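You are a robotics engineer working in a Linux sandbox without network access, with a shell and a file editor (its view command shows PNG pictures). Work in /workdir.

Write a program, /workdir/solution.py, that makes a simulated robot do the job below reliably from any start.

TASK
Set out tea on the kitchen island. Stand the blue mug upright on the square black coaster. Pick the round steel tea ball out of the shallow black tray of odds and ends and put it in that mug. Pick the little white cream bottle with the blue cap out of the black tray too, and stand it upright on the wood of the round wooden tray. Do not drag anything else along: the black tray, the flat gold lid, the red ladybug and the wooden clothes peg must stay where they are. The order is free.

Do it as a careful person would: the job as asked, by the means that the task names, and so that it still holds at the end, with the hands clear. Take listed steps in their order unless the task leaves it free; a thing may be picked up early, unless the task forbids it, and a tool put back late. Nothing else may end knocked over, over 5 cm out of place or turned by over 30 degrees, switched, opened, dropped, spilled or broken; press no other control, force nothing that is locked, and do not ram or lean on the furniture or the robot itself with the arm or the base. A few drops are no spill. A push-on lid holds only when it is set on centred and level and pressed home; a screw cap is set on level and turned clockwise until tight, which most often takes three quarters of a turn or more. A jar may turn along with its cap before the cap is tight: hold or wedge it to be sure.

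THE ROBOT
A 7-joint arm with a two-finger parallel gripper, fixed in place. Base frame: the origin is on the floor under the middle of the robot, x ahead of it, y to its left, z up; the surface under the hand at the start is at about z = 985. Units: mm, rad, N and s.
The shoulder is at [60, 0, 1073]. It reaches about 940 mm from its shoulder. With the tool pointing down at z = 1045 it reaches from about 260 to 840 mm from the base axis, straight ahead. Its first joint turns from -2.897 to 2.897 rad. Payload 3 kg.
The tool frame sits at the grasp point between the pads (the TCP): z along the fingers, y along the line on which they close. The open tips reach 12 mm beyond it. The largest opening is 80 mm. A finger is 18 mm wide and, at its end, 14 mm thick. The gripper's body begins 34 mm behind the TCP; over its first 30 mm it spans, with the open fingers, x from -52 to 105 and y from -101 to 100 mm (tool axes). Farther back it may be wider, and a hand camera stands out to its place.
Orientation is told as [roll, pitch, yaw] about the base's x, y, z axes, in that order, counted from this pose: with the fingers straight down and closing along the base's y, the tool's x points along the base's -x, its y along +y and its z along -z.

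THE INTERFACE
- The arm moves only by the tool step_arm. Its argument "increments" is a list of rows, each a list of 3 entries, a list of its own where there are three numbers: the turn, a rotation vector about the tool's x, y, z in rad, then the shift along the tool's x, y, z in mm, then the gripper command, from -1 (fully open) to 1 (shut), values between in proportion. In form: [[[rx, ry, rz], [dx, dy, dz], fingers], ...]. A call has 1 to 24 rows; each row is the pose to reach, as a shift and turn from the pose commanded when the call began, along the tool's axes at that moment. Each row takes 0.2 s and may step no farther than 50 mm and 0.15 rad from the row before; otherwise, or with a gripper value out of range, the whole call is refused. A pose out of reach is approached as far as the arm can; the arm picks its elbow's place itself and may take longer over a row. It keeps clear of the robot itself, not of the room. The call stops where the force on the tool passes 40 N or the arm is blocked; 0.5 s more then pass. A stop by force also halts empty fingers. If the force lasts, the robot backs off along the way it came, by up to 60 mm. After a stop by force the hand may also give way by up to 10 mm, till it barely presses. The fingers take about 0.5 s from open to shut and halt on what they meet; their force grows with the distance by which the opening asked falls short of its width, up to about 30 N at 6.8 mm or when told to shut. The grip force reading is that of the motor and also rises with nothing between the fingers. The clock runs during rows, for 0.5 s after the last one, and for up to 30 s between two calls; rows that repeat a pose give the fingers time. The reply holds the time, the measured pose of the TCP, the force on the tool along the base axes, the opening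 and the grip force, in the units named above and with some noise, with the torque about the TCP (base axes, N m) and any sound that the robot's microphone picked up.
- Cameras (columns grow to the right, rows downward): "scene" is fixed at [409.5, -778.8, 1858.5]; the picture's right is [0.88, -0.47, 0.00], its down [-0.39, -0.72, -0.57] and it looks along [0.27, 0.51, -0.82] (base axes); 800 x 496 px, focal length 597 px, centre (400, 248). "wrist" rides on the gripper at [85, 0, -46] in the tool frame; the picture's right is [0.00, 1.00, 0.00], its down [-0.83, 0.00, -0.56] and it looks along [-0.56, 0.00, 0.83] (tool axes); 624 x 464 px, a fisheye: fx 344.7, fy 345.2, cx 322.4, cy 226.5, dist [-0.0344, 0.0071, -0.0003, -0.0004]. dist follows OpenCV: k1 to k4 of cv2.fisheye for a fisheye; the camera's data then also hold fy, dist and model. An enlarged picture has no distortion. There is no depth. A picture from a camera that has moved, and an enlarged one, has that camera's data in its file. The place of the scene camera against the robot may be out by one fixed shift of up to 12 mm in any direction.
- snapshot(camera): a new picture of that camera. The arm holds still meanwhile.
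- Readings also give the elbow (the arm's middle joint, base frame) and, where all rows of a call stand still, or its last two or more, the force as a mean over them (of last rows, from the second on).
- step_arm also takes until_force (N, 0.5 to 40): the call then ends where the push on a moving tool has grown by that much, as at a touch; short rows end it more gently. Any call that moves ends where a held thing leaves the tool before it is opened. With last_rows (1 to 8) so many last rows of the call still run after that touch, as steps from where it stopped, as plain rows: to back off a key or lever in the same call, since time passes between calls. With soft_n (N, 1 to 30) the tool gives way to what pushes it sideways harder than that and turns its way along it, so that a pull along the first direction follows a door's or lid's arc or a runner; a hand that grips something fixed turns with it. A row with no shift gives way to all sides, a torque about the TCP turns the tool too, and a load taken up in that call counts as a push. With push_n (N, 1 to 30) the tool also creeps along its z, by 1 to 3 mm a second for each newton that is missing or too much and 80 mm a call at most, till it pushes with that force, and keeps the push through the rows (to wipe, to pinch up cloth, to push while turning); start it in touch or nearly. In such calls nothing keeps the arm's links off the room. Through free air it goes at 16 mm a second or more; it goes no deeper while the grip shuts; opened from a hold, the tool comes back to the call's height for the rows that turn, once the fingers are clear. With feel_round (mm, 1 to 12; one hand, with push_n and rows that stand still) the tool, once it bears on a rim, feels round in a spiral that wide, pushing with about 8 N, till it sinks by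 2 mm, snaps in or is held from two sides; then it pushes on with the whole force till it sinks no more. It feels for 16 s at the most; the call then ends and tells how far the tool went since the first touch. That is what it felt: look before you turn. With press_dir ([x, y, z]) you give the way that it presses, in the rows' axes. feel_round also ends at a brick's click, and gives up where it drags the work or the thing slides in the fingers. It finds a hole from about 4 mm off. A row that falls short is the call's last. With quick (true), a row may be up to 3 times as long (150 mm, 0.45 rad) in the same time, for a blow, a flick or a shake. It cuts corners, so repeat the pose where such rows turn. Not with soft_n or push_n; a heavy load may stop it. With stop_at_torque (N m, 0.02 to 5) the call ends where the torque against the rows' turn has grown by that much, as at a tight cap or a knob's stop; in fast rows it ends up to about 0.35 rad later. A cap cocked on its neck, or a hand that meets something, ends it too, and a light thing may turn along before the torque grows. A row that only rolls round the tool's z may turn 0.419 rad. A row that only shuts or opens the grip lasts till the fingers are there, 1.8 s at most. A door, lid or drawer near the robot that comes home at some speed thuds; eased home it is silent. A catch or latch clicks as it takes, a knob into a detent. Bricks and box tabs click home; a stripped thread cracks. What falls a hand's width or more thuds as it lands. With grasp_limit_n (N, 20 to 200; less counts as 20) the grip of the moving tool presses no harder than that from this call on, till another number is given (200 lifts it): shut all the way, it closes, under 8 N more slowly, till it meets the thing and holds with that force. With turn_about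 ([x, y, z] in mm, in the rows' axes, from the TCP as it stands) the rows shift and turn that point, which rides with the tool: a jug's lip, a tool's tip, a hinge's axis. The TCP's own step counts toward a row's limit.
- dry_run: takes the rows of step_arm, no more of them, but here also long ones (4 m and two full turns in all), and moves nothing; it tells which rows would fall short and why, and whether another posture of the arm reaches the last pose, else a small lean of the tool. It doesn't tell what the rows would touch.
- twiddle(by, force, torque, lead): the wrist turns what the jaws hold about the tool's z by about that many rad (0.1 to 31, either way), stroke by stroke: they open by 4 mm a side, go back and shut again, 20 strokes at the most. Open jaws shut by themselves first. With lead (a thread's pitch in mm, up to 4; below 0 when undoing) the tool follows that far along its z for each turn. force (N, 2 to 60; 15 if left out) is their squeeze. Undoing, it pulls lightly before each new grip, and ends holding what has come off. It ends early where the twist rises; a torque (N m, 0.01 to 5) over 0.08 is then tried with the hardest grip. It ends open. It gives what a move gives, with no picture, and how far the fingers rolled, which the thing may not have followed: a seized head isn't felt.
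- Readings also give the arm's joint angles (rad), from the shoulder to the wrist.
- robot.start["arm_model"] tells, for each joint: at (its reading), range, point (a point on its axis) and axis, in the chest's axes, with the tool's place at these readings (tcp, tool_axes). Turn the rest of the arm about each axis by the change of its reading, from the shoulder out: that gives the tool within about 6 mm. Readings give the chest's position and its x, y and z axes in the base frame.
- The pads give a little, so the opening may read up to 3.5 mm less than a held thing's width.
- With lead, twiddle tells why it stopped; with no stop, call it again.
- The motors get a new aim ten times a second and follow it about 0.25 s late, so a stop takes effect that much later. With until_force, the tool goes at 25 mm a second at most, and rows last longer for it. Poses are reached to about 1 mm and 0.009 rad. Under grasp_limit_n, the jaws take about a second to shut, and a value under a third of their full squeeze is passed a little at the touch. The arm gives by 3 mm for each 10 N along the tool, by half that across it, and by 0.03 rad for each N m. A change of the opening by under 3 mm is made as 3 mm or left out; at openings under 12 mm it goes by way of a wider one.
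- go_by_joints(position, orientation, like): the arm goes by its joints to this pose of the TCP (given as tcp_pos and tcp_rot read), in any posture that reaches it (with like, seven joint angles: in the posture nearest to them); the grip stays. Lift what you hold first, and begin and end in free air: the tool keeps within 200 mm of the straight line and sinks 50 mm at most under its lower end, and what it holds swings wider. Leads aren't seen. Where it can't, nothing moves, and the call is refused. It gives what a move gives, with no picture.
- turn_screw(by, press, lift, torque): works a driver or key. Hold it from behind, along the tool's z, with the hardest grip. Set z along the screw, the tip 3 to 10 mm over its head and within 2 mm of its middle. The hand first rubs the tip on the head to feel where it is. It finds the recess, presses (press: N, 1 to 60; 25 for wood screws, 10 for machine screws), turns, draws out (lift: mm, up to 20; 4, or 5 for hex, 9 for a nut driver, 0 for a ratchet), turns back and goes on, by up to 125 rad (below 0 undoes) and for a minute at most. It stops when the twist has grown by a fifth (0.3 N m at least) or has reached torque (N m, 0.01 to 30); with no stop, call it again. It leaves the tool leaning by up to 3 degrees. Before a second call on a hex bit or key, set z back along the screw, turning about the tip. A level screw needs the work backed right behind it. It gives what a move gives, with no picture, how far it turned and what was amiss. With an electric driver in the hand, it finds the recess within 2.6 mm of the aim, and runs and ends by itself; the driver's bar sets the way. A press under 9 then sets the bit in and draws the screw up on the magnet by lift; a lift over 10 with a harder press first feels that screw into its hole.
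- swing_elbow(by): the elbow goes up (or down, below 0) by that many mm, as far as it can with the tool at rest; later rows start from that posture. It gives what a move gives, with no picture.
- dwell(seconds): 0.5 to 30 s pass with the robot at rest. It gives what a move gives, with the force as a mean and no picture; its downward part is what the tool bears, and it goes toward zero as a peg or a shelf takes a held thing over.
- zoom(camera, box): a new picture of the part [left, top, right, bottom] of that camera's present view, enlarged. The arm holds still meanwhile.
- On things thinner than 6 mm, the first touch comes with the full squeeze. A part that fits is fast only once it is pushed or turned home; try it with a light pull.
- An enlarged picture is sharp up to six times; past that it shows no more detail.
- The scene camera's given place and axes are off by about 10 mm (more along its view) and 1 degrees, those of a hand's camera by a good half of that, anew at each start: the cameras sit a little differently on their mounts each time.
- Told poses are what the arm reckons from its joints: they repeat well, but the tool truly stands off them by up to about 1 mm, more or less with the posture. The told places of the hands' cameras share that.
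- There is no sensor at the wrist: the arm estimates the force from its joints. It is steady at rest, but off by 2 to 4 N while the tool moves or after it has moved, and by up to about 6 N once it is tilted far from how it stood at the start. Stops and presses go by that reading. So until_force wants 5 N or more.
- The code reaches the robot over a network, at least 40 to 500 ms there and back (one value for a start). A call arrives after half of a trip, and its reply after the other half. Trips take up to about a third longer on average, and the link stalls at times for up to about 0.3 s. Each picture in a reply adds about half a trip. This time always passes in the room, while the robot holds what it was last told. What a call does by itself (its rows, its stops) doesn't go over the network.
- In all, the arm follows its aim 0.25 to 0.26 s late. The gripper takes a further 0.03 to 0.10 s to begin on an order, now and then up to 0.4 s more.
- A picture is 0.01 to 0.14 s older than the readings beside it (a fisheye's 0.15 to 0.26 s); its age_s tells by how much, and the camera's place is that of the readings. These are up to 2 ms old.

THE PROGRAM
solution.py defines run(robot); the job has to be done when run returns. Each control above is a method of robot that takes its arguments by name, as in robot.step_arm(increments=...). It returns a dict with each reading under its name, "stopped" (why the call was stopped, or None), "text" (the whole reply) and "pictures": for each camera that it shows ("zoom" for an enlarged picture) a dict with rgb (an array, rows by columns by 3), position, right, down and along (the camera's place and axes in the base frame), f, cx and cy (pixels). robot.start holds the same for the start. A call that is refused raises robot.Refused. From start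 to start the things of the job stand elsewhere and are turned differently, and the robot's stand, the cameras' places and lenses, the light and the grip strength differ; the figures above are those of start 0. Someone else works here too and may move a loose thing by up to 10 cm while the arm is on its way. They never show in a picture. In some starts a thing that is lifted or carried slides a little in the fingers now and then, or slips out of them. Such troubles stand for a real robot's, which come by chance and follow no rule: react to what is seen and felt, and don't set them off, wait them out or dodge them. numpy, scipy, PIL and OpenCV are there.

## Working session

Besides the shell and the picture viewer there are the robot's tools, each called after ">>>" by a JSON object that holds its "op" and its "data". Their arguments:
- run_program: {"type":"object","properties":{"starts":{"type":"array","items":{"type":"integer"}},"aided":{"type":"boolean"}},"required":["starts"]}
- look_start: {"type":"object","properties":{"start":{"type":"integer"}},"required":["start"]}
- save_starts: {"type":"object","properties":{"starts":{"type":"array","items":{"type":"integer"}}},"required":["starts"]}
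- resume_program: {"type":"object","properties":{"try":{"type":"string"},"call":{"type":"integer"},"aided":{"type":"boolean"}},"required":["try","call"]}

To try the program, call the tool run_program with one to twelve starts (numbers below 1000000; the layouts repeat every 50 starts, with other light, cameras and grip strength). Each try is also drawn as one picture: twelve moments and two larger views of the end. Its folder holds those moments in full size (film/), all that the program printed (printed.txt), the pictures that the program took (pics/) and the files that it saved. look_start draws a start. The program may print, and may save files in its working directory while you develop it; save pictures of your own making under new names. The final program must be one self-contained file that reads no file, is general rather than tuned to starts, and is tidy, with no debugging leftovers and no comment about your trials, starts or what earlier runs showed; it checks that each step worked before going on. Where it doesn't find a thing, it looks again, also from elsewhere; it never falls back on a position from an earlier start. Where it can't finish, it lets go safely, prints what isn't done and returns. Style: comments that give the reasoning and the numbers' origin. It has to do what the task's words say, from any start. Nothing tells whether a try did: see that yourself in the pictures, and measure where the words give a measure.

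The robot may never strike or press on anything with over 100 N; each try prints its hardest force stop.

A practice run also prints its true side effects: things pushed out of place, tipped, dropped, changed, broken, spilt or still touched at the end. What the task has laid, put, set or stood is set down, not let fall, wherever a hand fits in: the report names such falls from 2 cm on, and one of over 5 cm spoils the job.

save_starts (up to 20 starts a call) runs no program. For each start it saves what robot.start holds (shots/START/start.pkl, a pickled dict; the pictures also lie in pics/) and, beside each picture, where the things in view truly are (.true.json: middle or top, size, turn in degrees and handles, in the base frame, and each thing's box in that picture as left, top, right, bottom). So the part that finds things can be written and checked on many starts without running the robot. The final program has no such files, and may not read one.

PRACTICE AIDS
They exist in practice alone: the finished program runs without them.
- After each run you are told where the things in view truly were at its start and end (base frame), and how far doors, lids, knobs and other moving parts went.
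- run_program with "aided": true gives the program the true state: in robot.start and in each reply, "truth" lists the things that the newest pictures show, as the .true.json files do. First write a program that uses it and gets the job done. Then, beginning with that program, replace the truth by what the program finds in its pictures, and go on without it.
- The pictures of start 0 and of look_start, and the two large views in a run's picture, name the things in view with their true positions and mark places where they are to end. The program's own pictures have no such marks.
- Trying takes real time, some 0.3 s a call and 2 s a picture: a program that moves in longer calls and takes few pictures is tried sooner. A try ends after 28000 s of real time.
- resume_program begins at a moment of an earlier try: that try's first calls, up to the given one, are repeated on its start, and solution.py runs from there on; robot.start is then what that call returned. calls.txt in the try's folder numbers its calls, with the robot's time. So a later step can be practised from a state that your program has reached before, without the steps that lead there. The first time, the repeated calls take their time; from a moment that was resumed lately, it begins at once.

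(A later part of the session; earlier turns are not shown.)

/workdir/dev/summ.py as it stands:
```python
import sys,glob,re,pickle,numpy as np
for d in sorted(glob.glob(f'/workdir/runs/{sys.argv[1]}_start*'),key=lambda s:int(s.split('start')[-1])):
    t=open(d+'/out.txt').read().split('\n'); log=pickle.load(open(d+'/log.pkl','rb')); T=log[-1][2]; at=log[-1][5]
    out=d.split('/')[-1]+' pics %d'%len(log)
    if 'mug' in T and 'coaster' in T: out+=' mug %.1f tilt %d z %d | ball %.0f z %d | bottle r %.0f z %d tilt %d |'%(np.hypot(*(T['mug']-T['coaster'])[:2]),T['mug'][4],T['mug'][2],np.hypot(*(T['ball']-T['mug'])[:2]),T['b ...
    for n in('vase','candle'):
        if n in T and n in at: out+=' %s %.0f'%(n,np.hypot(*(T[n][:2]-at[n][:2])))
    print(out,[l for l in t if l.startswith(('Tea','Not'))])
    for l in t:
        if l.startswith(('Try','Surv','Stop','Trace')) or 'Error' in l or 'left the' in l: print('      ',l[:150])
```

```bash
cd /workdir; python dev/summ.py 011
```

```text
011_start1 pics 20 mug 4.4 tilt 0 z 1024 | ball 12 z 4 | bottle r 123 z 1016 tilt 0 | vase 1 candle 1 ['Tea is set out.']
011_start3 pics 19 mug 306.6 tilt 0 z 985 | ball 338 z 4 | bottle r 394 z 989 tilt 0 | vase 9 ['Not done: the bottle on the wooden tray; the tea ball in the mug; the mug on the coaster.']
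       Surveying again: the arm fell short of its aim
       Surveying again: the arm fell short of its aim
       Stopping: the arm fell short of its aim
011_start5 pics 5 mug 446.7 tilt 0 z 985 | ball 361 z 4 | bottle r 393 z 989 tilt 0 | vase 36 ['Not done: the bottle on the wooden tray; the tea ball in the mug; the mug on the coaster.']
       Surveying again: the arm fell short of its aim
       Surveying again: the arm fell short of its aim
       Stopping: the arm fell short of its aim
011_start7 pics 27 mug 3.0 tilt 0 z 1024 | ball 1 z 6 | bottle r 122 z 1016 tilt 0 | vase 2 candle 1 ['Tea is set out.']
       Trying again: no free way for the arm
011_start9 pics 73 mug 3.7 tilt 0 z 1024 | ball 11 z 4 | bottle r 132 z 1016 tilt 0 | vase 3 candle 1 ['Not done: the mug on the coaster.']
           arm [468.8, 352.4, 1147.0] w 0.0 F [0.3, -0.9, -0.4] stopped in row 4: the held thing left the tool; the commande
       Trying again: the arm was stopped: stopped in row 4: the held thing left the tool; the commanded pose is now the measured one
           arm [467.9, 353.8, 1148.9] w 0.0 F [0.3, 0.4, -0.2] stopped in row 5: the held thing left the tool; the commande
       Trying again: the arm was stopped: stopped in row 5: the held thing left the tool; the commanded pose is now the measured one
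           arm [467.8, 354.3, 1146.3] w 0.0 F [-0.8, -0.5, -0.7] stopped in row 4: the held thing left the tool; the commande
       Trying again: the arm was stopped: stopped in row 4: the held thing left the tool; the commanded pose is now the measured one
       Trying again: the coaster is not to be seen
       Trying again: the coaster is not to be seen
       Trying again: the coaster is not to be seen
       Trying again: the coaster is not to be seen
       Trying again: the coaster is not to be seen
       Trying again: the coaster is not to be seen
011_start10 pics 19 mug 5.1 tilt 0 z 1024 | ball 8 z 4 | bottle r 129 z 1016 tilt 0 | vase 3 candle 2 ['Tea is set out.']
011_start14 pics 25 mug 5.4 tilt 0 z 1024 | ball 16 z 8 | bottle r 120 z 1016 tilt 0 | vase 2 candle 2 ['Tea is set out.']
       Trying again: no way to get the fingers round the ball
       Trying again: no way to get the fingers round the ball
       Trying again: no way to get the fingers round the ball
011_start15 pics 22 mug 259.1 tilt 0 z 985 | ball 216 z 4 | bottle r 394 z 989 tilt 0 | vase 10 ['Not done: the bottle on the wooden tray; the tea ball in the mug; the mug on the coaster.']
       Surveying again: the arm fell short of its aim
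       Surveying again: the arm fell short of its aim
       Stopping: the arm fell short of its aim
011_start16 pics 50 mug 1.4 tilt 0 z 1024 | ball 4 z 6 | bottle r 394 z 989 tilt 0 | vase 1 candle 145 ['Not done: the bottle on the wooden tray.']
           arm [452.4, 466.6, 1148.4] w 0.0 F [-0.2, -1.6, -2.1] stopped in row 5: the held thing left the tool; the commande
       Trying again: the arm was stopped: stopped in row 5: the held thing left the tool; the commanded pose is now the measured one
       Trying again: no free way for the arm
       Trying again: no free way for the arm
           arm [453.3, 468.1, 1147.0] w 0.0 F [-0.4, -0.9, -2.5] stopped in row 5: the held thing left the tool; the commande
       Trying again: the arm was stopped: stopped in row 5: the held thing left the tool; the commanded pose is now the measured one
       Trying again: no free way for the arm
       Trying again: no free way for the arm
           arm [452.4, 470.3, 1148.2] w 0.0 F [-0.1, -2.3, -2.7] stopped in row 5: the held thing left the tool; the commande
       Trying again: the arm was stopped: stopped in row 5: the held thing left the tool; the commanded pose is now the measured one
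       Trying again: the coaster is not to be seen
       Trying again: no free way for the arm
       Trying again: no free way for the arm
       Trying again: no free way for the arm
       Trying again: no free way for the arm
       Trying again: no free way for the arm
       Trying again: no free way for the arm
       Trying again: no free way for the arm
011_start17 pics 27 mug 2.8 tilt 0 z 1024 | ball 9 z 6 | bottle r 126 z 1016 tilt 0 | vase 15 candle 1 ['Tea is set out.']
       Trying again: the coaster is not to be seen
011_start18 pics 27 mug 0.7 tilt 0 z 1024 | ball 8 z 4 | bottle r 124 z 1016 tilt 0 | vase 3 candle 2 ['Tea is set out.']
011_start19 pics 19 mug 4.5 tilt 0 z 1024 | ball 7 z 4 | bottle r 122 z 1016 tilt 0 | vase 7 candle 2 ['Tea is set out.']
```

```bash
cd /workdir; head -30 runs/011_start3/out.txt | cut -c1-120; echo; cat runs/011_start5/out.txt | cut -c1-120 | head -20; cat runs/011_start5/calls.txt | cut -c1-260 | head -12
```

```text
    find lid 1.00 err [ 4.  -4.3  0. ] 
    find lid 0.57 err [ 742.6 -236.9    0. ] NO
    find vase 0.99 [ 102.  819. 1016.] 
    find vase 0.56 [1119. -168. 1016.] NO
    find mug 1.00 err [ 3.4 -3.6  0. ] 
    find mug 0.84 err [-10.1 -12.8   0. ] 
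#0 look_at<survey_black_tray<survey [ 249.  338. 1250.] [  0.  30. -20.] t 12.3
    find lid 1.00 err [-5.6 -0.6  0. ] 
    find tray 0.92 err [-5.2 -0.4  0. ] 
    find bottle 1.00 err [-7.  -1.2  0. ] 
    find flange 0.98 [224. 406. 989.] 
    find mug 0.13 err [ 20.5 -84.4   0. ] NO
#1 look_at<survey_black_tray<survey [ 227.  414. 1226.] [ 0.  0. 70.] t 18.2
#2 look_at<survey_black_tray<survey [ 197.  417. 1211.] [  0.  20. 160.] t 22.8
#3 look_at<survey_black_tray<survey [ 221.  400. 1226.] [  0.   0. 240.] t 27.0
    find tray 0.72 err [0.5 0.2 0. ] 
    find ladybug 0.84 err [0.5 0.5 0. ] 
#4 look_at<survey_wooden_tray<survey [  52.  678. 1404.] [ -0.  30. 249.] t 31.9
    find vase 0.17 err [-1.1 -1.2  0. ] NO
Surveying again: the arm fell short of its aim
#5 survey<run<run [ 328.  296. 1436.] [ 0.  0. 48.] t 46.9
#6 survey<run<run [ 328.  296. 1436.] [ 0.  0. 48.] t 46.9
    find lid 0.88 err [ 1.2 -7.4  0. ] 
    find lid 1.00 err [ 4.  -4.3  0. ] 
    find vase 0.87 err [  3.8 -19.    0. ] 
    find vase 0.99 err [ 6. -6.  0.] 
    find mug 0.88 err [ -5.2 -15.7   0. ] 
    find mug 0.99 err [ 3.4 -3.4  0. ] 
#7 look_at<survey_black_tray<survey [ 249.  337. 1251.] [ -0.  30. -20.] t 59.4
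    find lid 1.00 err [0.7 0.6 0. ] 

    find lid 1.00 err [-23.8 -28.    0. ] 
    find lid 1.00 err [-5.6 -5.8  0. ] 
    find vase 0.92 [  68.  802. 1016.] 
    find vase 0.50 [  95.  828. 1016.] NO
    find mug 1.00 err [-20.8 -20.5   0. ] 
    find mug 0.55 err [-18.5  -6.8   0. ] NO
#0 look_at<survey_black_tray<survey [ 218.  316. 1250.] [  0.  30. -20.] t 15.8
    find lid 1.00 err [-4.4 -3.5  0. ] 
    find tray 0.58 err [-2.5 -3.8  0. ] 
    find bottle 1.00 err [ 0.4 -2.4  0. ] 
    find flange 0.64 [224. 406. 989.] NO
    find mug 0.94 err [-2.8 -4.   0. ] 
#1 look_at<survey_black_tray<survey [ 226.  414. 1227.] [-0.  0. 70.] t 22.4
#2 look_at<survey_black_tray<survey [ 196.  416. 1210.] [ -0.  20. 160.] t 27.7
#3 look_at<survey_black_tray<survey [ 219.  400. 1227.] [  0.  -0. 240.] t 32.6
    find tray 0.69 err [ 1.6 -0.4  0. ] 
    find ladybug 0.82 err [-0.   0.4  0. ] 
#4 look_at<survey_wooden_tray<survey [  16.  660. 1404.] [  0.  30. 250.] t 38.0
    find vase 0.22 err [ 1.1 -0.1  0. ] NO
Surveying again: the arm fell short of its aim
1 1.1 s swing_elbow
2 15.8 s step_arm
3 16.2 s snapshot
4 22.4 s step_arm
5 22.8 s snapshot
6 27.7 s step_arm
7 28.1 s snapshot
8 32.6 s step_arm
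9 33.0 s snapshot
10 38.0 s step_arm
11 38.4 s snapshot
12 44.3 s step_arm
```

```bash
cd /workdir; grep -v "find lid\|find tray\|find lady" runs/011_start16/out.txt | sed -n 8,62p | cut -c1-120
```

```text
    find mug not in view
#1 look_at<survey_black_tray<survey [ 476.  510. 1209.] [ 0.  0. 50.] t 27.2
#2 look_at<survey_black_tray<survey [ 474.  554. 1210.] [ -0.  20. 140.] t 32.6
#3 look_at<survey_black_tray<survey [ 497.  535. 1214.] [ -0.  10. 230.] t 36.7
#4 look_at<survey_wooden_tray<survey [ 497.   96. 1406.] [  0.  30. 180.] t 42.7
    find vase 0.59 err [1.2 1.1 0. ] 
    find wood 0.45 err [ 1.6  1.1 -3. ] 
    find candle 0.56 err [-155.6  -48.2    0. ] 
    find coaster 0.66 err [ 1.2 -0.7  0. ] NO
#5 look_at<survey_wooden_tray<survey [ 629.  274. 1277.] [ -0. -10. -60.] t 57.7
    find vase 0.72 err [0.4 1.  0. ] 
    find wood 0.55 err [ 1.4  0.7 -3. ] 
    find candle 0.52 err [-53.7 135.2   0. ] 
    find coaster 0.99 err [0.4 0.3 0. ] 
#6 look_at<locate<locate_mug [ 188.  286. 1204.] [  0.  30. -40.] t 63.6
    find mug 1.00 err [0.2 1.4 0. ] 
    handle 0.0
#7 look_at<locate<bottle_is_set [ 497.  430. 1232.] [  0.  30. -40.] t 66.6
    find bottle 1.00 err [-0.  -0.1  0. ] 
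#8 confirm<set_bottle<achieve [ 453.  467. 1153.] [  0. -24. -20.] t 71.9
    find bottle 1.00 err [-0.4  0.5  0. ] 
    arm [453.0, 466.9, 1102.4] w 17.6 F [0.1, -2.0, 1.2] 
    arm [452.4, 466.6, 1148.4] w 0.0 F [-0.2, -1.6, -2.1] stopped in row 5: the held thing left the tool; the commande
Trying again: the arm was stopped: stopped in row 5: the held thing left the tool; the commanded pose is now the measure
    arm [452.4, 466.6, 1148.4] w 0.0 F [-0.2, -1.6, -2.3] 
#9 look_at<locate<bottle_is_set [ 507.  446. 1230.] [ -0.  30. -20.] t 84.0
    find bottle 1.00 err [ 1.  -0.4  0. ] 
#10 confirm<set_bottle<achieve [ 453.  467. 1154.] [  0. -24. -20.] t 88.7
    find bottle 1.00 err [0.5 0.4 0. ] 
    arm [453.2, 466.4, 1102.7] w 17.4 F [-0.3, -2.4, 1.1] 
Trying again: no free way for the arm
    arm [453.1, 466.4, 1148.3] w 17.4 F [0.6, -1.5, -2.3] 
    arm [453.3, 467.0, 1102.5] w 17.4 F [-0.2, -1.1, -1.6] stopped in row 18: the force on the tool changed by as much 
    arm [453.1, 466.9, 1102.6] w 17.4 F [0.2, -1.0, -2.8] stopped in row 4: the force on the tool changed by as much a
    arm [453.1, 466.9, 1102.6] w 56.4 F [0.1, -1.1, -2.7] 
#11 look_at<locate<bottle_is_set [ 508.  447. 1231.] [  0.  30. -20.] t 112.3
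    find bottle 1.00 err [0.6 0.6 0. ] 
#12 confirm<set_bottle<achieve [ 452.  467. 1154.] [  0. -24. -10.] t 117.4
    find bottle 1.00 err [0.3 1.2 0. ] 
    arm [452.8, 467.4, 1102.5] w 17.6 F [-0.3, -1.4, 0.4] 
Trying again: no free way for the arm
    arm [452.2, 468.1, 1147.8] w 17.6 F [-0.9, -1.0, -2.5] 
    arm [453.3, 467.2, 1102.6] w 17.6 F [0.9, -1.5, 0.3] stopped in row 17: the force on the tool changed by as much 
    arm [453.0, 467.6, 1102.5] w 17.6 F [0.4, -0.6, -0.1] stopped in row 4: the force on the tool changed by as much a
    arm [453.0, 467.6, 1102.5] w 55.6 F [0.4, -0.7, -0.4] 
#13 look_at<locate<bottle_is_set [ 506.  448. 1232.] [ -0.  30. -20.] t 140.7
    find bottle 1.00 err [0.9 0.6 0. ] 
#14 confirm<set_bottle<achieve [ 453.  470. 1154.] [  1. -24. -10.] t 145.6
    find bottle 1.00 err [0.5 0.7 0. ] 
    arm [453.1, 468.3, 1103.0] w 17.6 F [0.4, -1.1, -0.1] 
    arm [453.3, 468.1, 1147.0] w 0.0 F [-0.4, -0.9, -2.5] stopped in row 5: the held thing left the tool; the commande
Trying again: the arm was stopped: stopped in row 5: the held thing left the tool; the commanded pose is now the measure
    arm [453.3, 468.1, 1146.8] w 0.0 F [-0.5, -0.9, -2.2] 
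#15 look_at<locate<bottle_is_set [ 508.  448. 1232.] [  0.  30. -20.] t 158.3
    find bottle 1.00 err [0.6 0.1 0. ] 
```

```bash
cd /workdir; grep -n "mug_is_set" -A3 runs/011_start9/out.txt | head -24 | cut -c1-110;  grep "mug_is_set" -A2 runs/011_start{1,7,10,14,16,17,18,19}/out.txt | grep "coaster\|#" | cut -c6-110 | head -30; for s in 1 7 9 10 14 16 17 18 19; do grep -A3 "locate_mug" runs/011_start$s/out.txt | grep "find ball"; done
```

```text
97:#24 look_at<locate<mug_is_set [ 286.  524. 1244.] [ -0.  30. -30.] t 242.7
98-    find mug 1.00 err [0.  0.1 0. ] 
99-    find coaster 0.21 err [12.1 -7.7  0. ] NO
100:#25 look_at<locate<mug_is_set [ 298.  518. 1161.] [  0.  20. -30.] t 245.1
101-    find coaster 0.05 err [-47.3 -35.4   0. ] NO
102:#26 look_at<locate<mug_is_set [ 229.  513. 1217.] [ 0.  0. 80.] t 251.5
103-    find coaster 0.64 err [-1.1 -1.   0. ] NO
104:#27 look_at<locate<mug_is_set [ 287.  562. 1360.] [ -0.  10. 190.] t 258.6
105-    find coaster 0.62 err [-1.8 -0.1  0. ] NO
106:#28 look_at<locate<mug_is_set [ 335.  471. 1304.] [ -0.  30. -40.] t 271.5
107-    find coaster 0.60 err [ 272.9 -150.4  -31. ] NO
108:#29 look_at<locate<mug_is_set [ 130.  262. 1392.] [  0. -30.  70.] t 281.3
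109-    find coaster 0.67 err [-0.8 -2.5  0. ] NO
110:#30 look_at<locate<mug_is_set [  87.  553. 1401.] [ -0.  30. 180.] t 292.3
111-    find coaster 0.64 err [-1.  -0.2  0. ] NO
112-Trying again: the coaster is not to be seen
113:#31 look_at<locate<mug_is_set [ 179.  550. 1243.] [  0.  30. 180.] t 299.9
114-    find mug 1.00 err [-0.7  0.1  0. ] 
115-    find coaster 0.31 err [-85.8 -50.2 -31. ] 
116-#32 look_at<locate<set_mug [  79.  504. 1130.] [ -0.  20. 180.] t 302.7
--
135:#41 look_at<locate<mug_is_set [ 285.  521. 1243.] [  0.  30. -30.] t 379.4
136-    find mug 1.00 err [-0.1 -0.   0. ] 
137-    find coaster 0.26 err [12.4 -8.1  0. ] NO
011_start1/out.txt:#18 look_at<locate<mug_is_set [ 554.  401. 1240.] [  0.  30. 190.] t 186.8
011_start1/out.txt-    find coaster 0.44 err [ 0.1 -1.2  0. ] 
011_start7/out.txt:#19 look_at<locate<mug_is_set [ 503.  196. 1239.] [  0.  30. 190.] t 188.8
011_start7/out.txt-    find coaster 0.30 err [-6.2 -9.6  0. ] NO
011_start7/out.txt:#20 look_at<locate<mug_is_set [ 503.  196. 1147.] [ -0.  30. 190.] t 192.1
011_start7/out.txt-    find coaster 0.28 err [ 35.5 -17.1   0. ] NO
011_start7/out.txt:#21 look_at<locate<mug_is_set [ 650.  121. 1204.] [ -0.  30. -60.] t 204.4
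011_start7/out.txt-    find coaster 0.34 err [0.1 0.  0. ] NO
011_start7/out.txt:#22 look_at<locate<mug_is_set [ 514.   70. 1322.] [  0. -10.  60.] t 213.1
011_start7/out.txt-    find coaster 0.61 err [ 0.6 -0.4  0. ] NO
011_start7/out.txt:#23 look_at<locate<mug_is_set [ 448.  240. 1412.] [  0.  30. 170.] t 221.6
011_start7/out.txt-    find coaster 0.53 err [1.1 0.2 0. ] NO
011_start7/out.txt:#24 look_at<locate<mug_is_set [ 620.   77. 1352.] [ -0.  30. -80.] t 236.7
011_start7/out.txt-    find coaster 0.56 err [-128.  -322.2  -27. ] NO
011_start7/out.txt:#25 look_at<locate<mug_is_set [ 609.  118. 1239.] [  0.  30. -80.] t 243.6
011_start7/out.txt-    find coaster 0.33 err [0.5 0.  0. ] 
011_start10/out.txt:#17 look_at<locate<mug_is_set [ 278.  727. 1239.] [  0.  30. 230.] t 178.1
011_start10/out.txt-    find coaster 0.40 err [1.9 1.6 0. ] 
011_start14/out.txt:#23 look_at<locate<mug_is_set [ 438.  571. 1238.] [ -0.  30. 150.] t 186.5
011_start14/out.txt-    find coaster 0.43 err [-2.6 -2.   0. ] 
011_start16/out.txt:#28 look_at<locate<mug_is_set [ 595.  311. 1239.] [  0.  30. 100.] t 303.7
011_start16/out.txt-    find coaster 0.27 err [1.4 0.5 0. ] NO
011_start16/out.txt:#29 look_at<locate<mug_is_set [ 594.  314. 1147.] [ -0.  30. 100.] t 306.0
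011_start16/out.txt-    find coaster 0.21 err [1.4 0.9 0. ] NO
011_start16/out.txt:#30 look_at<locate<mug_is_set [ 494.  178. 1285.] [ -0.  30. 200.] t 311.6
011_start16/out.txt-    find coaster 0.62 err [1.6 1.1 0. ] NO
011_start16/out.txt:#31 look_at<locate<mug_is_set [ 573.  265. 1276.] [ -0. -10. -50.] t 324.1
011_start16/out.txt-    find coaster 0.55 err [1.1 1.2 0. ] NO
011_start16/out.txt:#32 look_at<locate<mug_is_set [ 479.   -6. 1330.] [ -0. -21.  60.] t 331.4
011_start16/out.txt-    find coaster 0.62 err [0.4 0.4 0. ] NO
    find ball 0.69 err [-1.1 -1.6  2. ] 
    find ball 0.73 err [ 1.1 -1.6  0. ] 
    find ball 0.68 err [-1.8 -1.2  2. ] 
    find ball 0.64 err [1.7 1.3 2. ] 
    find ball 0.54 err [ 2.  -5.7 -3. ] NO
    find ball 0.55 err [ 1.8 -6.  -3. ] NO
    find ball 0.55 err [ 0.4 -2.9 -3. ] NO
    find ball 0.56 err [ 0.5 -4.3 -3. ] 
    find ball 0.74 err [2.  0.6 0. ] 
    find ball 0.77 err [2.7 1.6 0. ] 
    find ball 0.62 err [ 0.9 -2.6  2. ] 
    find ball 0.56 err [-4.   7.3  2. ] 
```

```bash
cd /workdir; grep -A14 "put_ball_in" runs/011_start14/out.txt | head -42 | cut -c1-120; grep -B6 -A6 "no free" runs/011_start7/out.txt | cut -c1-120; grep -A4 "find ball" runs/011_start18/out.txt | cut -c1-110 | head -40
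```

```text
#10 look_at<locate<put_ball_in [ 151.  407. 1134.] [ -0.  30. 190.] t 92.6
    find ball 0.95 err [ 1. -1.  0.] 
    find tray 1.00 err [ 0.8 -1.9  0. ] 
    find ladybug 0.65 err [-2.6 -3.3  0. ] 
#11 confirm<put_ball_in<achieve [ 207.  419. 1071.] [  0.   0. 190.] t 95.3
    find ball 0.85 err [-0.4 -2.   0. ] 
    arm [207.0, 418.4, 1016.8] w 39.8 F [-0.3, 0.1, 0.4] 
   ~ ball [ 308. -304.  107.] z 1096.0 tilt 0
#12 put_ball_in<achieve<run [ 514.  115. 1124.] [  0.  -0. 190.] t 108.4
    find mug 0.76 err [-0.5  0.3  0. ] 
    arm [513.8, 115.1, 1070.9] w 39.8 F [0.1, -0.5, -0.5] stopped in row 20: the force on the tool changed by as much 
    arm [513.1, 114.4, 1071.2] w 39.8 F [-0.6, 0.3, -0.2] stopped in row 3: the force on the tool changed by as much a
    arm [513.3, 114.5, 1072.7] w 42.1 F [-0.2, 0.2, 0.4] 
    arm [513.3, 114.4, 1072.8] w 25.7 F [-1.4, 0.1, 0.7] 
   ~ ball [  -3.  -15. -102.] z 994.0 tilt 38
#13 look_at<locate<locate_mug [ 456.  104. 1204.] [  0.  30. 190.] t 124.5
    find mug 1.00 err [-0.3  0.5  0. ] 
    handle -2.0
    find ball 0.54 err [ 2.  -5.7 -3. ] NO
#14 look_at<locate<put_ball_in [ 454.  104. 1200.] [  0.  30. 190.] t 126.2
    find ball 0.55 err [ 2.1 -6.7 -9. ] 
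    find tray 0.81 err [-3.6  1.7  0. ] 
    find ladybug 0.93 err [-0.5  1.8  0. ] 
Trying again: no way to get the fingers round the ball
#15 look_at<locate<locate_mug [ 456.  105. 1204.] [  0.  30. 190.] t 128.1
    find mug 1.00 err [-0.2  0.1  0. ] 
    handle -2.0
    find ball 0.55 err [ 1.8 -6.  -3. ] NO
#16 look_at<locate<put_ball_in [ 456.   82. 1133.] [  0.  30. 190.] t 130.1
    find ball 0.58 err [ 0.6 -0.6 -9. ] 
    find tray 0.38 err [ 21.9 -25.6   0. ] NO
    find ladybug 0.67 err [-1.9  3.7  0. ] 
Trying again: no way to get the fingers round the ball
#17 look_at<locate<locate_mug [ 456.  104. 1205.] [  0.  30. 190.] t 133.5
    find mug 1.00 err [-0.2  0.6  0. ] 
    handle -2.0
    find ball 0.55 err [ 0.4 -2.9 -3. ] NO
#18 look_at<locate<put_ball_in [ 454.   89. 1132.] [  0.  30. 190.] t 135.4
    find ball 0.61 err [ 0.5 -0.3 -9. ] 
    find tray 0.46 err [ 21.1 -24.6   0. ] 
    find ladybug 0.75 err [-1.8  3.2  0. ] 
Trying again: no way to get the fingers round the ball
#22 look_at<locate<mug_is_set [ 514.   70. 1322.] [  0. -10.  60.] t 213.1
    find coaster 0.61 err [ 0.6 -0.4  0. ] NO
#23 look_at<locate<mug_is_set [ 448.  240. 1412.] [  0.  30. 170.] t 221.6
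    find coaster 0.53 err [1.1 0.2 0. ] NO
#24 look_at<locate<mug_is_set [ 620.   77. 1352.] [ -0.  30. -80.] t 236.7
    find coaster 0.56 err [-128.  -322.2  -27. ] NO
Trying again: no free way for the arm
#25 look_at<locate<mug_is_set [ 609.  118. 1239.] [  0.  30. -80.] t 243.6
    find mug 1.00 err [-0.1 -0.9  0. ] 
    find coaster 0.33 err [0.5 0.  0. ] 
#26 look_at<locate<bottle_is_set [ 451.  353. 1258.] [ -0.  30. 100.] t 254.0
    find bottle 1.00 err [ 0.  -0.2  0. ] 
Tea is set out.
    find ball 0.96 err [-0.9 -1.   0. ] 
    find tray 0.97 err [-0.4 -1.4  0. ] 
    find ladybug 0.94 err [-1.2 -1.3  0. ] 
#13 confirm<put_ball_in<achieve [ 538.  -21. 1071.] [ -0.   0. 170.] t 96.8
    find ball 0.75 err [-1.2 -0.9  0. ] 
    arm [537.6, -21.4, 1016.2] w 39.9 F [-1.0, 1.8, 0.2] 
   ~ ball [415. -12. 108.] z 1097.0 tilt 45
#14 put_ball_in<achieve<run [ 950.  -34. 1123.] [ -0. -45.  10.] t 113.2
    find mug 0.78 err [-1.7 -1.1  0. ] 
--
    find ball 0.62 err [ 0.9 -2.6  2. ] 
#16 look_at<locate<set_mug [ 593.  258. 1147.] [  0.  30. 190.] t 139.5
    find coaster 1.00 err [ 0.1 -1.2  0. ] 
#17 look_at<locate<locate_mug [ 864.  -17. 1199.] [ -0.  30. 170.] t 143.1
    find mug 1.00 err [-1.5 -1.4  0. ] 
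```

```bash
cd /workdir && ls src dev runs && cat build.sh && cat src/a_head.py src/b_see.py
```

```text
dev:
aided0.py
colors.py
data.py
geo.py
lib0.py
m1.png
m2.png
m3.png
mont.py
mounts.pkl
plan0.py
sh.py
show.py
summ.py
t_ball.py
t_ball2.py
t_busy.py
t_cal.py
t_cal2.py
t_crop.py
t_dims.py
t_first.py
t_plan.py
t_tray.py
t_vis.py
vis0.py
vis1.py

runs:
002_start4
003_start19
004_start19
005_start7
006_start7
007_start0
007_start1
008_start10
008_start11
008_start12
008_start13
008_start14
008_start2
008_start3
008_start4
008_start5
008_start6
008_start8
008_start9
009_start0
009_start12
010_start0
010_start12
011_start1
011_start10
011_start14
011_start15
011_start16
011_start17
011_start18
011_start19
011_start3
011_start5
011_start7
011_start9

src:
a_head.py
b_see.py
c_move.py
d_job.py
z_dev.py
#!/bin/sh
cd /workdir/src; cat a_head.py b_see.py c_move.py d_job.py $@ > ../solution.py; python -m pyflakes ../solution.py 2>/dev/null; python -c "import ast;ast.parse(open('/workdir/solution.py').read())"; wc -l ../solution.py
"""Set out tea: the bottle onto the wooden tray, the tea ball into the mug, the mug onto the coaster.

The bottle goes first, because it stands in the hand's way over the ball. The ball goes in while the mug is
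still on the island, because the flowers hang over the coaster. Things are found by fitting their outlines to
the pictures, and each is looked at again just before it is touched and after it has been left.

Units are mm, rad and N, in the base frame.
A place is [x, y, z of the thing's foot, turn]. A pose of the tool is [x, y, z, roll, pitch, yaw].
"""
from collections import namedtuple

import cv2
import numpy as np
from scipy.ndimage import map_coordinates
from scipy.spatial.transform import Rotation

# The island's height is given with the task; the other measures are those of the things themselves.
ISLAND = 985.0
TRAY_FLOOR, TRAY_RIM = ISLAND + 4, ISLAND + 25
TRAY_SIZE = np.array([213.0, 122.0])        # along the inner edge of the rim
WOOD, WOOD_RADIUS = ISLAND + 31, 165.0
COASTER_SIDE, COASTER_THICKNESS = 90.0, 8.0
MUG_RADIUS, MUG_HEIGHT, MUG_FLOOR = 40.0, 92.0, 6.0
HANDLE = np.array([(52, 77), (62, 77), (70, 69), (73, 52), (70, 35), (60, 27)], float)  # (out from axis, up)
BOTTLE_RADIUS, BOTTLE_HEIGHT = 17.0, 125.0
BALL_RADIUS = 20.0

UP = np.array([0.0, 0.0, 1.0])


class Trouble(Exception):
    """A step did not go as planned; the job looks again and starts that step anew."""


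def unit(v):
    return v / np.maximum(np.linalg.norm(v, axis=-1, keepdims=True), 1e-9)


def dot(a, b):
    return (a * b).sum(-1, keepdims=True)


def wrap(angle):
    return (angle + np.pi) % (2 * np.pi) - np.pi


def heading(angle):
    return np.stack([np.cos(angle), np.sin(angle), np.zeros_like(angle)], -1)


def circle(count):
    return np.arange(count) * 2 * np.pi / count


def apart(a, b):
    """Distance in the plan view."""
    return np.linalg.norm(a[..., :2] - b[..., :2], axis=-1)


def combinations(*choices):
    return [grid.ravel() for grid in np.meshgrid(*choices, indexing="ij")]


def patch(centre, radius, step):
    """Grid points [x, y] that fill a circle."""
    ticks = step * np.arange(-int(radius / step), int(radius / step) + 1)
    points = np.stack(combinations(ticks, ticks), 1)
    return centre[:2] + points[np.hypot(*points.T) <= radius]


# ---------------------------------------------------------------------------------------------- seeing

def colour_cast(rgb):
    """The camera's tint in log colour: the commonest near-grey among the brighter, unclipped pixels."""
    pixels = cv2.GaussianBlur(rgb, (0, 0), 1.5)[::2, ::2].reshape(-1, 3).astype(float)
    pixels = pixels[pixels.max(1) < 248]
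    tints = np.log(pixels[pixels.mean(1) >= np.median(pixels.mean(1))] + 8)
    tints -= tints[:, 1:2]
    cast = np.zeros(3)
    for width in (0.1, 0.07, 0.05, 0.05):
        weights = np.exp(-0.5 * ((tints - cast) ** 2).sum(1) / width ** 2) + 1e-12
        cast = weights @ tints / weights.sum()
    return cast


class View:
    """A picture that can be read at points of the room.

    `mount` corrects the told place of the camera: a shift and a turn in the camera's own axes. All views of
    one camera share that array, so a calibration holds for earlier views too.
    """

    def __init__(self, picture, cast, mount):
        self.mount = mount
        self.told_eye = np.array(picture["position"], float)
        self.told_axes = np.array([picture[key] for key in ("right", "down", "along")], float)
        self.focal = np.array([picture["f"], picture.get("fy", picture["f"])])
        self.centre = np.array([picture["cx"], picture["cy"]])
        self.fisheye = picture.get("dist")

        # Differences of log colours don't change with the brightness; the 8 quiets the grain in the dark.
        rgb = cv2.GaussianBlur(picture["rgb"].astype(np.float32), (0, 0), 0.7)
        logs = np.log(rgb + 8) - cast.astype(np.float32)
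        r, g, b = np.moveaxis(logs, 2, 0)
        light = (r + g + b) / 3
        gold = np.clip(np.minimum(g - b, g - b - 2 * (r - g - 0.2)), 0, 1)
        self.channels = {
            "light": light,
            "dark": -light,
            "blue": np.clip(np.minimum(b - r, 3 * np.minimum(g - r + 0.02, b - g)), -0.05, 0.6),
            "red": np.clip(r - np.maximum(g, b) - 0.3, 0, 1),
            "gold": gold,
            "gold or glare": gold + 0.4 * light,
            "orange": np.clip(np.minimum(r - g, g - b), 0, 1),
            "tan": np.clip(r - b, 0, 0.3) + 0.5 * np.minimum(light - np.percentile(light, 85) + 0.25, 0),
            "white": light - 2 * np.abs(r - b - 0.08),
            "grey": np.clip((0.5 - np.ptp(logs, axis=2)) / 0.2, 0, 1),
        }
        # The direction of edges, as cosine and sine of twice its angle, so that it is the same whichever side
        # is the brighter. The square root evens out the grain, which stays under a slope of 0.15 a pixel.
        even = np.sqrt(cv2.GaussianBlur(rgb, (0, 0), 0.7))
        dx, dy = cv2.Sobel(even, -1, 1, 0) / 8, cv2.Sobel(even, -1, 0, 1) / 8
        xx, yy, xy = [cv2.GaussianBlur(part.mean(2), (0, 0), 1.2) for part in (dx * dx, dy * dy, dx * dy)]
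        self.channels["edge cos"] = (xx - yy) / (xx + yy + 0.15 ** 2)
        self.channels["edge sin"] = 2 * xy / (xx + yy + 0.15 ** 2)

    @property
    def eye(self):
        return self.told_eye + self.mount[:3] @ self.told_axes

    @property
    def axes(self):
        return Rotation.from_rotvec(self.mount[3:]).as_matrix() @ self.told_axes

    def project(self, points):
        seen = (points - self.eye) @ self.axes.T
        if self.fisheye is None:
            scale = 1 / np.maximum(seen[..., 2], 1e-3)
        else:
            off_axis = np.hypot(seen[..., 0], seen[..., 1]) + 1e-9
            angle = np.minimum(np.arctan2(off_axis, seen[..., 2]), 1.5)
            scale = angle * np.polyval([*self.fisheye[::-1], 1], angle * angle) / off_axis
        return seen[..., :2] * scale[..., None] * self.focal + self.centre

    def read(self, channel, points):
        """The channel's value where the points show; NaN outside the picture."""
        pixels = self.project(points)
        return map_coordinates(self.channels[channel], [pixels[..., 1], pixels[..., 0]], order=1, cval=np.nan)

    def shows(self, points):
        return np.isfinite(self.read("light", np.atleast_2d(points)))

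    def pixel_size(self, points):
        return np.linalg.norm(points - self.eye, axis=-1, keepdims=True) / self.focal[0]

    def step_down(self, channel, points, outward, gap):
        """By how much the channel falls across an outline, from `gap` inside it to `gap` outside."""
        return np.nan_to_num(self.read(channel, points - gap * outward) - self.read(channel, points + gap * outward))

    def edge_across(self, points, outward):
        """1 where an edge runs along the outline, -1 where one crosses it, 0 where there is none."""
        x, y = np.moveaxis(unit(self.project(points + outward) - self.project(points)), -1, 0)
        return np.nan_to_num(self.read("edge cos", points) * (x * x - y * y) + self.read("edge sin", points) * 2 * x * y)


# An outline is a function of places and the eye. It gives points on the thing's silhouette and, for each, the
# direction out of the thing, square to the line of sight.

def prism(corners, normals, low, high):
    """An upright prism shows its lower edge on the side of the eye and its upper edge on the far side."""
    def outline(places, eye):
        x, y = heading(places[..., 3:]), heading(places[..., 3:] + np.pi / 2)
        points = places[..., None, :3] + corners[:, :1] * x + corners[:, 1:2] * y
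        out = normals[:, :1] * x + normals[:, 1:2] * y
        points = points + np.where(dot(eye - points, out) > 0, low, high) * UP
        return points, unit(np.cross(np.cross(UP, out), eye - points))
    return outline


def disc(radius, low, high, count, facing=1):
    return prism(radius * heading(circle(count)), facing * heading(circle(count)), low, high)


def slab(size, low, high, count):
    along, half = np.linspace(-0.4, 0.4, count), np.full(count, 0.5)     # short of the rounded corners
    corners = np.vstack([np.c_[along, half], np.c_[along, -half], np.c_[half, along], np.c_[-half, along]])
    return prism(corners * size, np.repeat([[0, 1], [0, -1], [1, 0], [-1, 0]], count, 0), low, high)


def flanks(radius, low, high, count):
    """The two lines along which the sight grazes an upright cylinder."""
    def outline(places, eye):
        to_eye = (eye - places[..., None, :3]) * [1, 1, 0]
        cos = radius / np.maximum(np.linalg.norm(to_eye, axis=-1, keepdims=True), radius)
        sin = np.repeat([1, -1], count)[:, None] * np.sqrt(1 - cos * cos)
        out = cos * unit(to_eye) + sin * unit(np.cross(UP, to_eye))
        heights = np.where(cos < 1, np.tile(np.linspace(low, high, count), 2)[:, None], high)
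        return places[..., None, :3] + radius * out + heights * UP, out
    return outline


def sphere(radius, height, count):
    def outline(places, eye):
        centre = places[..., None, :3] + height * UP
        to_eye = unit(eye - centre)
        side = unit(np.cross([1, 0, 0], to_eye))
        out = np.cos(circle(count))[:, None] * side + np.sin(circle(count))[:, None] * np.cross(to_eye, side)
        return centre + radius * out, out
    return outline


def joined(*parts):
    def outline(places, eye):
        points, outward = zip(*[part(places, eye) for part in parts])
        return np.concatenate(points, -2), np.concatenate(outward, -2)
    return outline


# How a thing looks: its outline; the channel that marks it and the step in it that counts as a full edge; how
# far to either side of the outline that is read; the height to aim at; the share of a perfect match that counts
# as found, about midway between the thing and clutter; the turn after which it looks the same (0 if round);
# and what must show beside the outline (channel, value, how far inside it; outside if below 0).
Look = namedtuple("Look", "outline channel contrast gap height enough period fills", defaults=(0, ()))
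LOOKS = {
    # The inner edge of the blue rim against the white inside is the one line that shows from every side.
    "mug": Look(disc(36.7, 93, 93, 32, facing=-1), "blue", 0.15, 1.7, 92, 0.6),
    "bottle": Look(joined(disc(8.5, 107.7, 126.2, 16), flanks(8.5, 111, 122, 3)), "blue", 0.2, 2, 115, 0.65),
    # Polished steel has no colour of its own, so the ball is told by the direction of its edge.
    "ball": Look(sphere(20.5, 20.5, 32), None, None, 1.5, 20, 0.55, fills=[("grey", 1, 8)]),
    "flange": Look(disc(21.7, 21.7, 21.7, 24), "light", 0.45, 1.5, 20, 0.65, fills=[("grey", 1, 8)]),
    "lid": Look(disc(34.8, 3.8, 5, 32), "gold or glare", 0.25, 4, 4, 0.65, fills=[("gold", 0.15, 12), ("grey", 1, -8)]),
    "ladybug": Look(sphere(15, 4, 24), "red", 0.25, 4, 4, 0.6),
    "tray": Look(slab(TRAY_SIZE, 22, 25, 10), "dark", 0.3, 4, 25, 0.45, period=np.pi),
    "coaster": Look(slab(COASTER_SIDE, 3.5, 7.7, 8), "dark", 0.5, 4, 8, 0.7, period=np.pi / 2),
    "wood": Look(disc(WOOD_RADIUS, 17, 31, 48), "tan", 0.12, 8, 31, 0.4),
    "vase": Look(joined(flanks(40, 25, 145, 9), disc(37, 3, 160, 8)), "orange", 0.12, 8, 90, 0.65,
                 fills=[("orange", 0.2, 25)]),
    "candle": Look(joined(flanks(45, 20, 85, 5), disc(44, 3, 94, 16)), "white", 0.15, 6, 50, 0.5),
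}


def match(view, look, places):
    """How well the picture fits the thing at each of the places: 1 if its whole outline shows."""
    points, outward = look.outline(places, view.eye)
    if look.channel is None:
        fit = view.edge_across(points, outward).mean(-1)
    else:
        gap = np.maximum(look.gap, 1.1 * view.pixel_size(places[..., None, :3]))
        fit = np.clip(view.step_down(look.channel, points, outward, gap) / look.contrast, -0.5, 1).mean(-1)
    for channel, value, depth in look.fills:
        inside = view.read(channel, points[..., ::3, :] - depth * outward[..., ::3, :])
        fit = fit * np.nan_to_num(np.minimum(inside / value, 1), nan=1).mean(-1)
    return fit


def edges(view, look, place, reach):
    """The outline, how far outside of it the picture's edge lies at each point, and how clear that edge is."""
    points, outward = look.outline(place, view.eye)
    pixel = view.pixel_size(points).mean()
    span = max(reach * look.gap, 2.5 * pixel)
    offsets, gap = np.linspace(-span, span, 25), max(pixel, span / 5)
    steps = view.step_down(look.channel, points[:, None] + offsets[:, None] * outward[:, None], outward[:, None], gap)
    top = steps.max(1)
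    near_top = np.abs(offsets - offsets[steps.argmax(1), None]) <= 2 * gap
    peak = np.maximum(steps - 0.7 * top[:, None], 0) * near_top + 1e-12
    return points, outward, peak @ offsets / peak.sum(1), np.clip(top / look.contrast - 0.2, 0, 1)


def robust_fit(equations, stiffness, rest=0.0):
    """Least squares over (rows, values, weights) that lets go of outliers; `stiffness` draws it toward `rest`."""
    rows, values, clarity = [np.concatenate(part) for part in zip(*equations)]
    weights = clarity
    for _ in range(8):
        solution = np.linalg.solve(rows.T @ (rows * weights[:, None]) + np.diag(stiffness),
                                   rows.T @ (weights * values) + stiffness * rest)
        misfit = np.abs(values - rows @ solution)
        weights = clarity / (1 + (misfit / max(2.5 * np.median(misfit), 0.2)) ** 2) ** 2
    return solution


def sharpen(views, look, place):
    """Bring a place from the search grid to a fraction of a pixel."""
    place = place.copy()
    if look.channel is None:        # the middle of the match's plateau
        near = patch(place, 4, 0.5)
        fits = sum(match(view, look, np.c_[near, np.tile(place[2:], (len(near), 1))]) for view in views)
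        place[:2] = np.average(near, 0, np.exp(20 * (fits - fits.max()) / len(views)))
        return place
    for reach in (2, 1.2, 1):
        equations = []
        for view in views:
            points, outward, offset, clarity = edges(view, look, place, reach)
            turning = np.cross(points - place[:3], outward)[:, 2] * (look.period > 0)
            equations.append((np.c_[outward[:, :2], turning], offset, clarity))
        place[[0, 1, 3]] += robust_fit(equations, np.full(3, 0.05))
    return place


def find(views, name, around, radius, level, enough=None):
    """The named thing's place within `radius` of `around`, or None. `level` is the height of its foot, or a
    function that gives it for points [x, y]."""
    look = LOOKS[name]
    points = patch(around, radius, 1.2 * look.gap)
    points = np.c_[points, level(points) if callable(level) else np.full(len(points), level)]
    points = points[np.any([view.shows(points + look.height * UP) for view in views], 0)]
    if not len(points):
        return None
    turns = np.arange(0, look.period, np.radians(5)) if look.period else [0.0]
    places = np.c_[np.repeat(points, len(turns), 0), np.tile(turns, len(points))]
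    batches = np.array_split(places, len(places) // 2000 + 1)
    best = places[np.concatenate([sum(match(view, look, batch) for view in views) for batch in batches]).argmax()]
    views = [view for view in views if view.shows(best[:3] + look.height * UP)[0]]
    place = sharpen(views, look, best)
    score = np.mean([match(view, look, place) for view in views])
    return place if score >= (enough or look.enough) else None


def calibrate(views, places):
    """Find how the hand camera really sits on its mount, and correct the views and the rough `places`.

    Things of known height must show at one place from all sides. The task gives the mount's error as some
    5 mm, more along the view, and half a degree; that is the prior.
    """
    mount, count = views[0].mount, 2 * len(places)
    stiffness = np.r_[0.3 / np.array([4, 4, 9, 0.008, 0.008, 0.008]) ** 2, np.full(count, 1e-4)]
    for radius in (40, 12, 5):
        equations = []
        for index, (name, place) in enumerate(places.items()):
            for view in views:
                seen = find([view], name, place, radius, place[2])
                if seen is not None:
                    points, outward, offset, clarity = edges(view, LOOKS[name], seen, 1)
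                    rows = np.c_[-outward @ view.axes.T, np.cross(points - view.eye, outward) @ view.axes.T,
                                 np.zeros((len(points), count))]
                    rows[:, 6 + 2 * index:8 + 2 * index] = outward[:, :2]
                    equations.append((rows, offset + outward @ (seen - place)[:3], clarity))
        if len(equations) < 5:      # two numbers a sighting, against the mount's six and two things' places
            raise Trouble("too few things in sight to calibrate the hand camera")
        change = robust_fit(equations, stiffness, np.r_[-mount, np.zeros(count)])
        mount += change[:6]
        for place, shift in zip(places.values(), change[6:].reshape(-1, 2)):
            place[:2] += shift


def handle_direction(views, mug):
    """Where the handle points, or None if it doesn't show. Only sight lines that miss the mug's body count."""
    angles = circle(120)
    points = mug[:3] + HANDLE[:, :1] * heading(angles)[:, None] + HANDLE[:, 1:] * UP
    votes = np.zeros(len(angles))
    for view in views:
        beside = np.ones(points.shape[:2], bool)
        for z in mug[2] + np.linspace(0, MUG_HEIGHT, 12):
            crossing = view.eye + (points - view.eye) * (z - view.eye[2]) / (points[..., 2:] - view.eye[2])
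            beside &= apart(crossing, mug) > MUG_RADIUS + 3
        blue = np.clip(view.read("blue", points) / 0.12 - 1, -1, 1)
        votes += (np.nan_to_num(blue) * beside).sum(1)
    votes = sum(np.roll(votes, shift) for shift in (-1, 0, 1)) / 3       # the handle is some 9 degrees wide
    return angles[votes.argmax()] if votes.max() >= 2 else None
```

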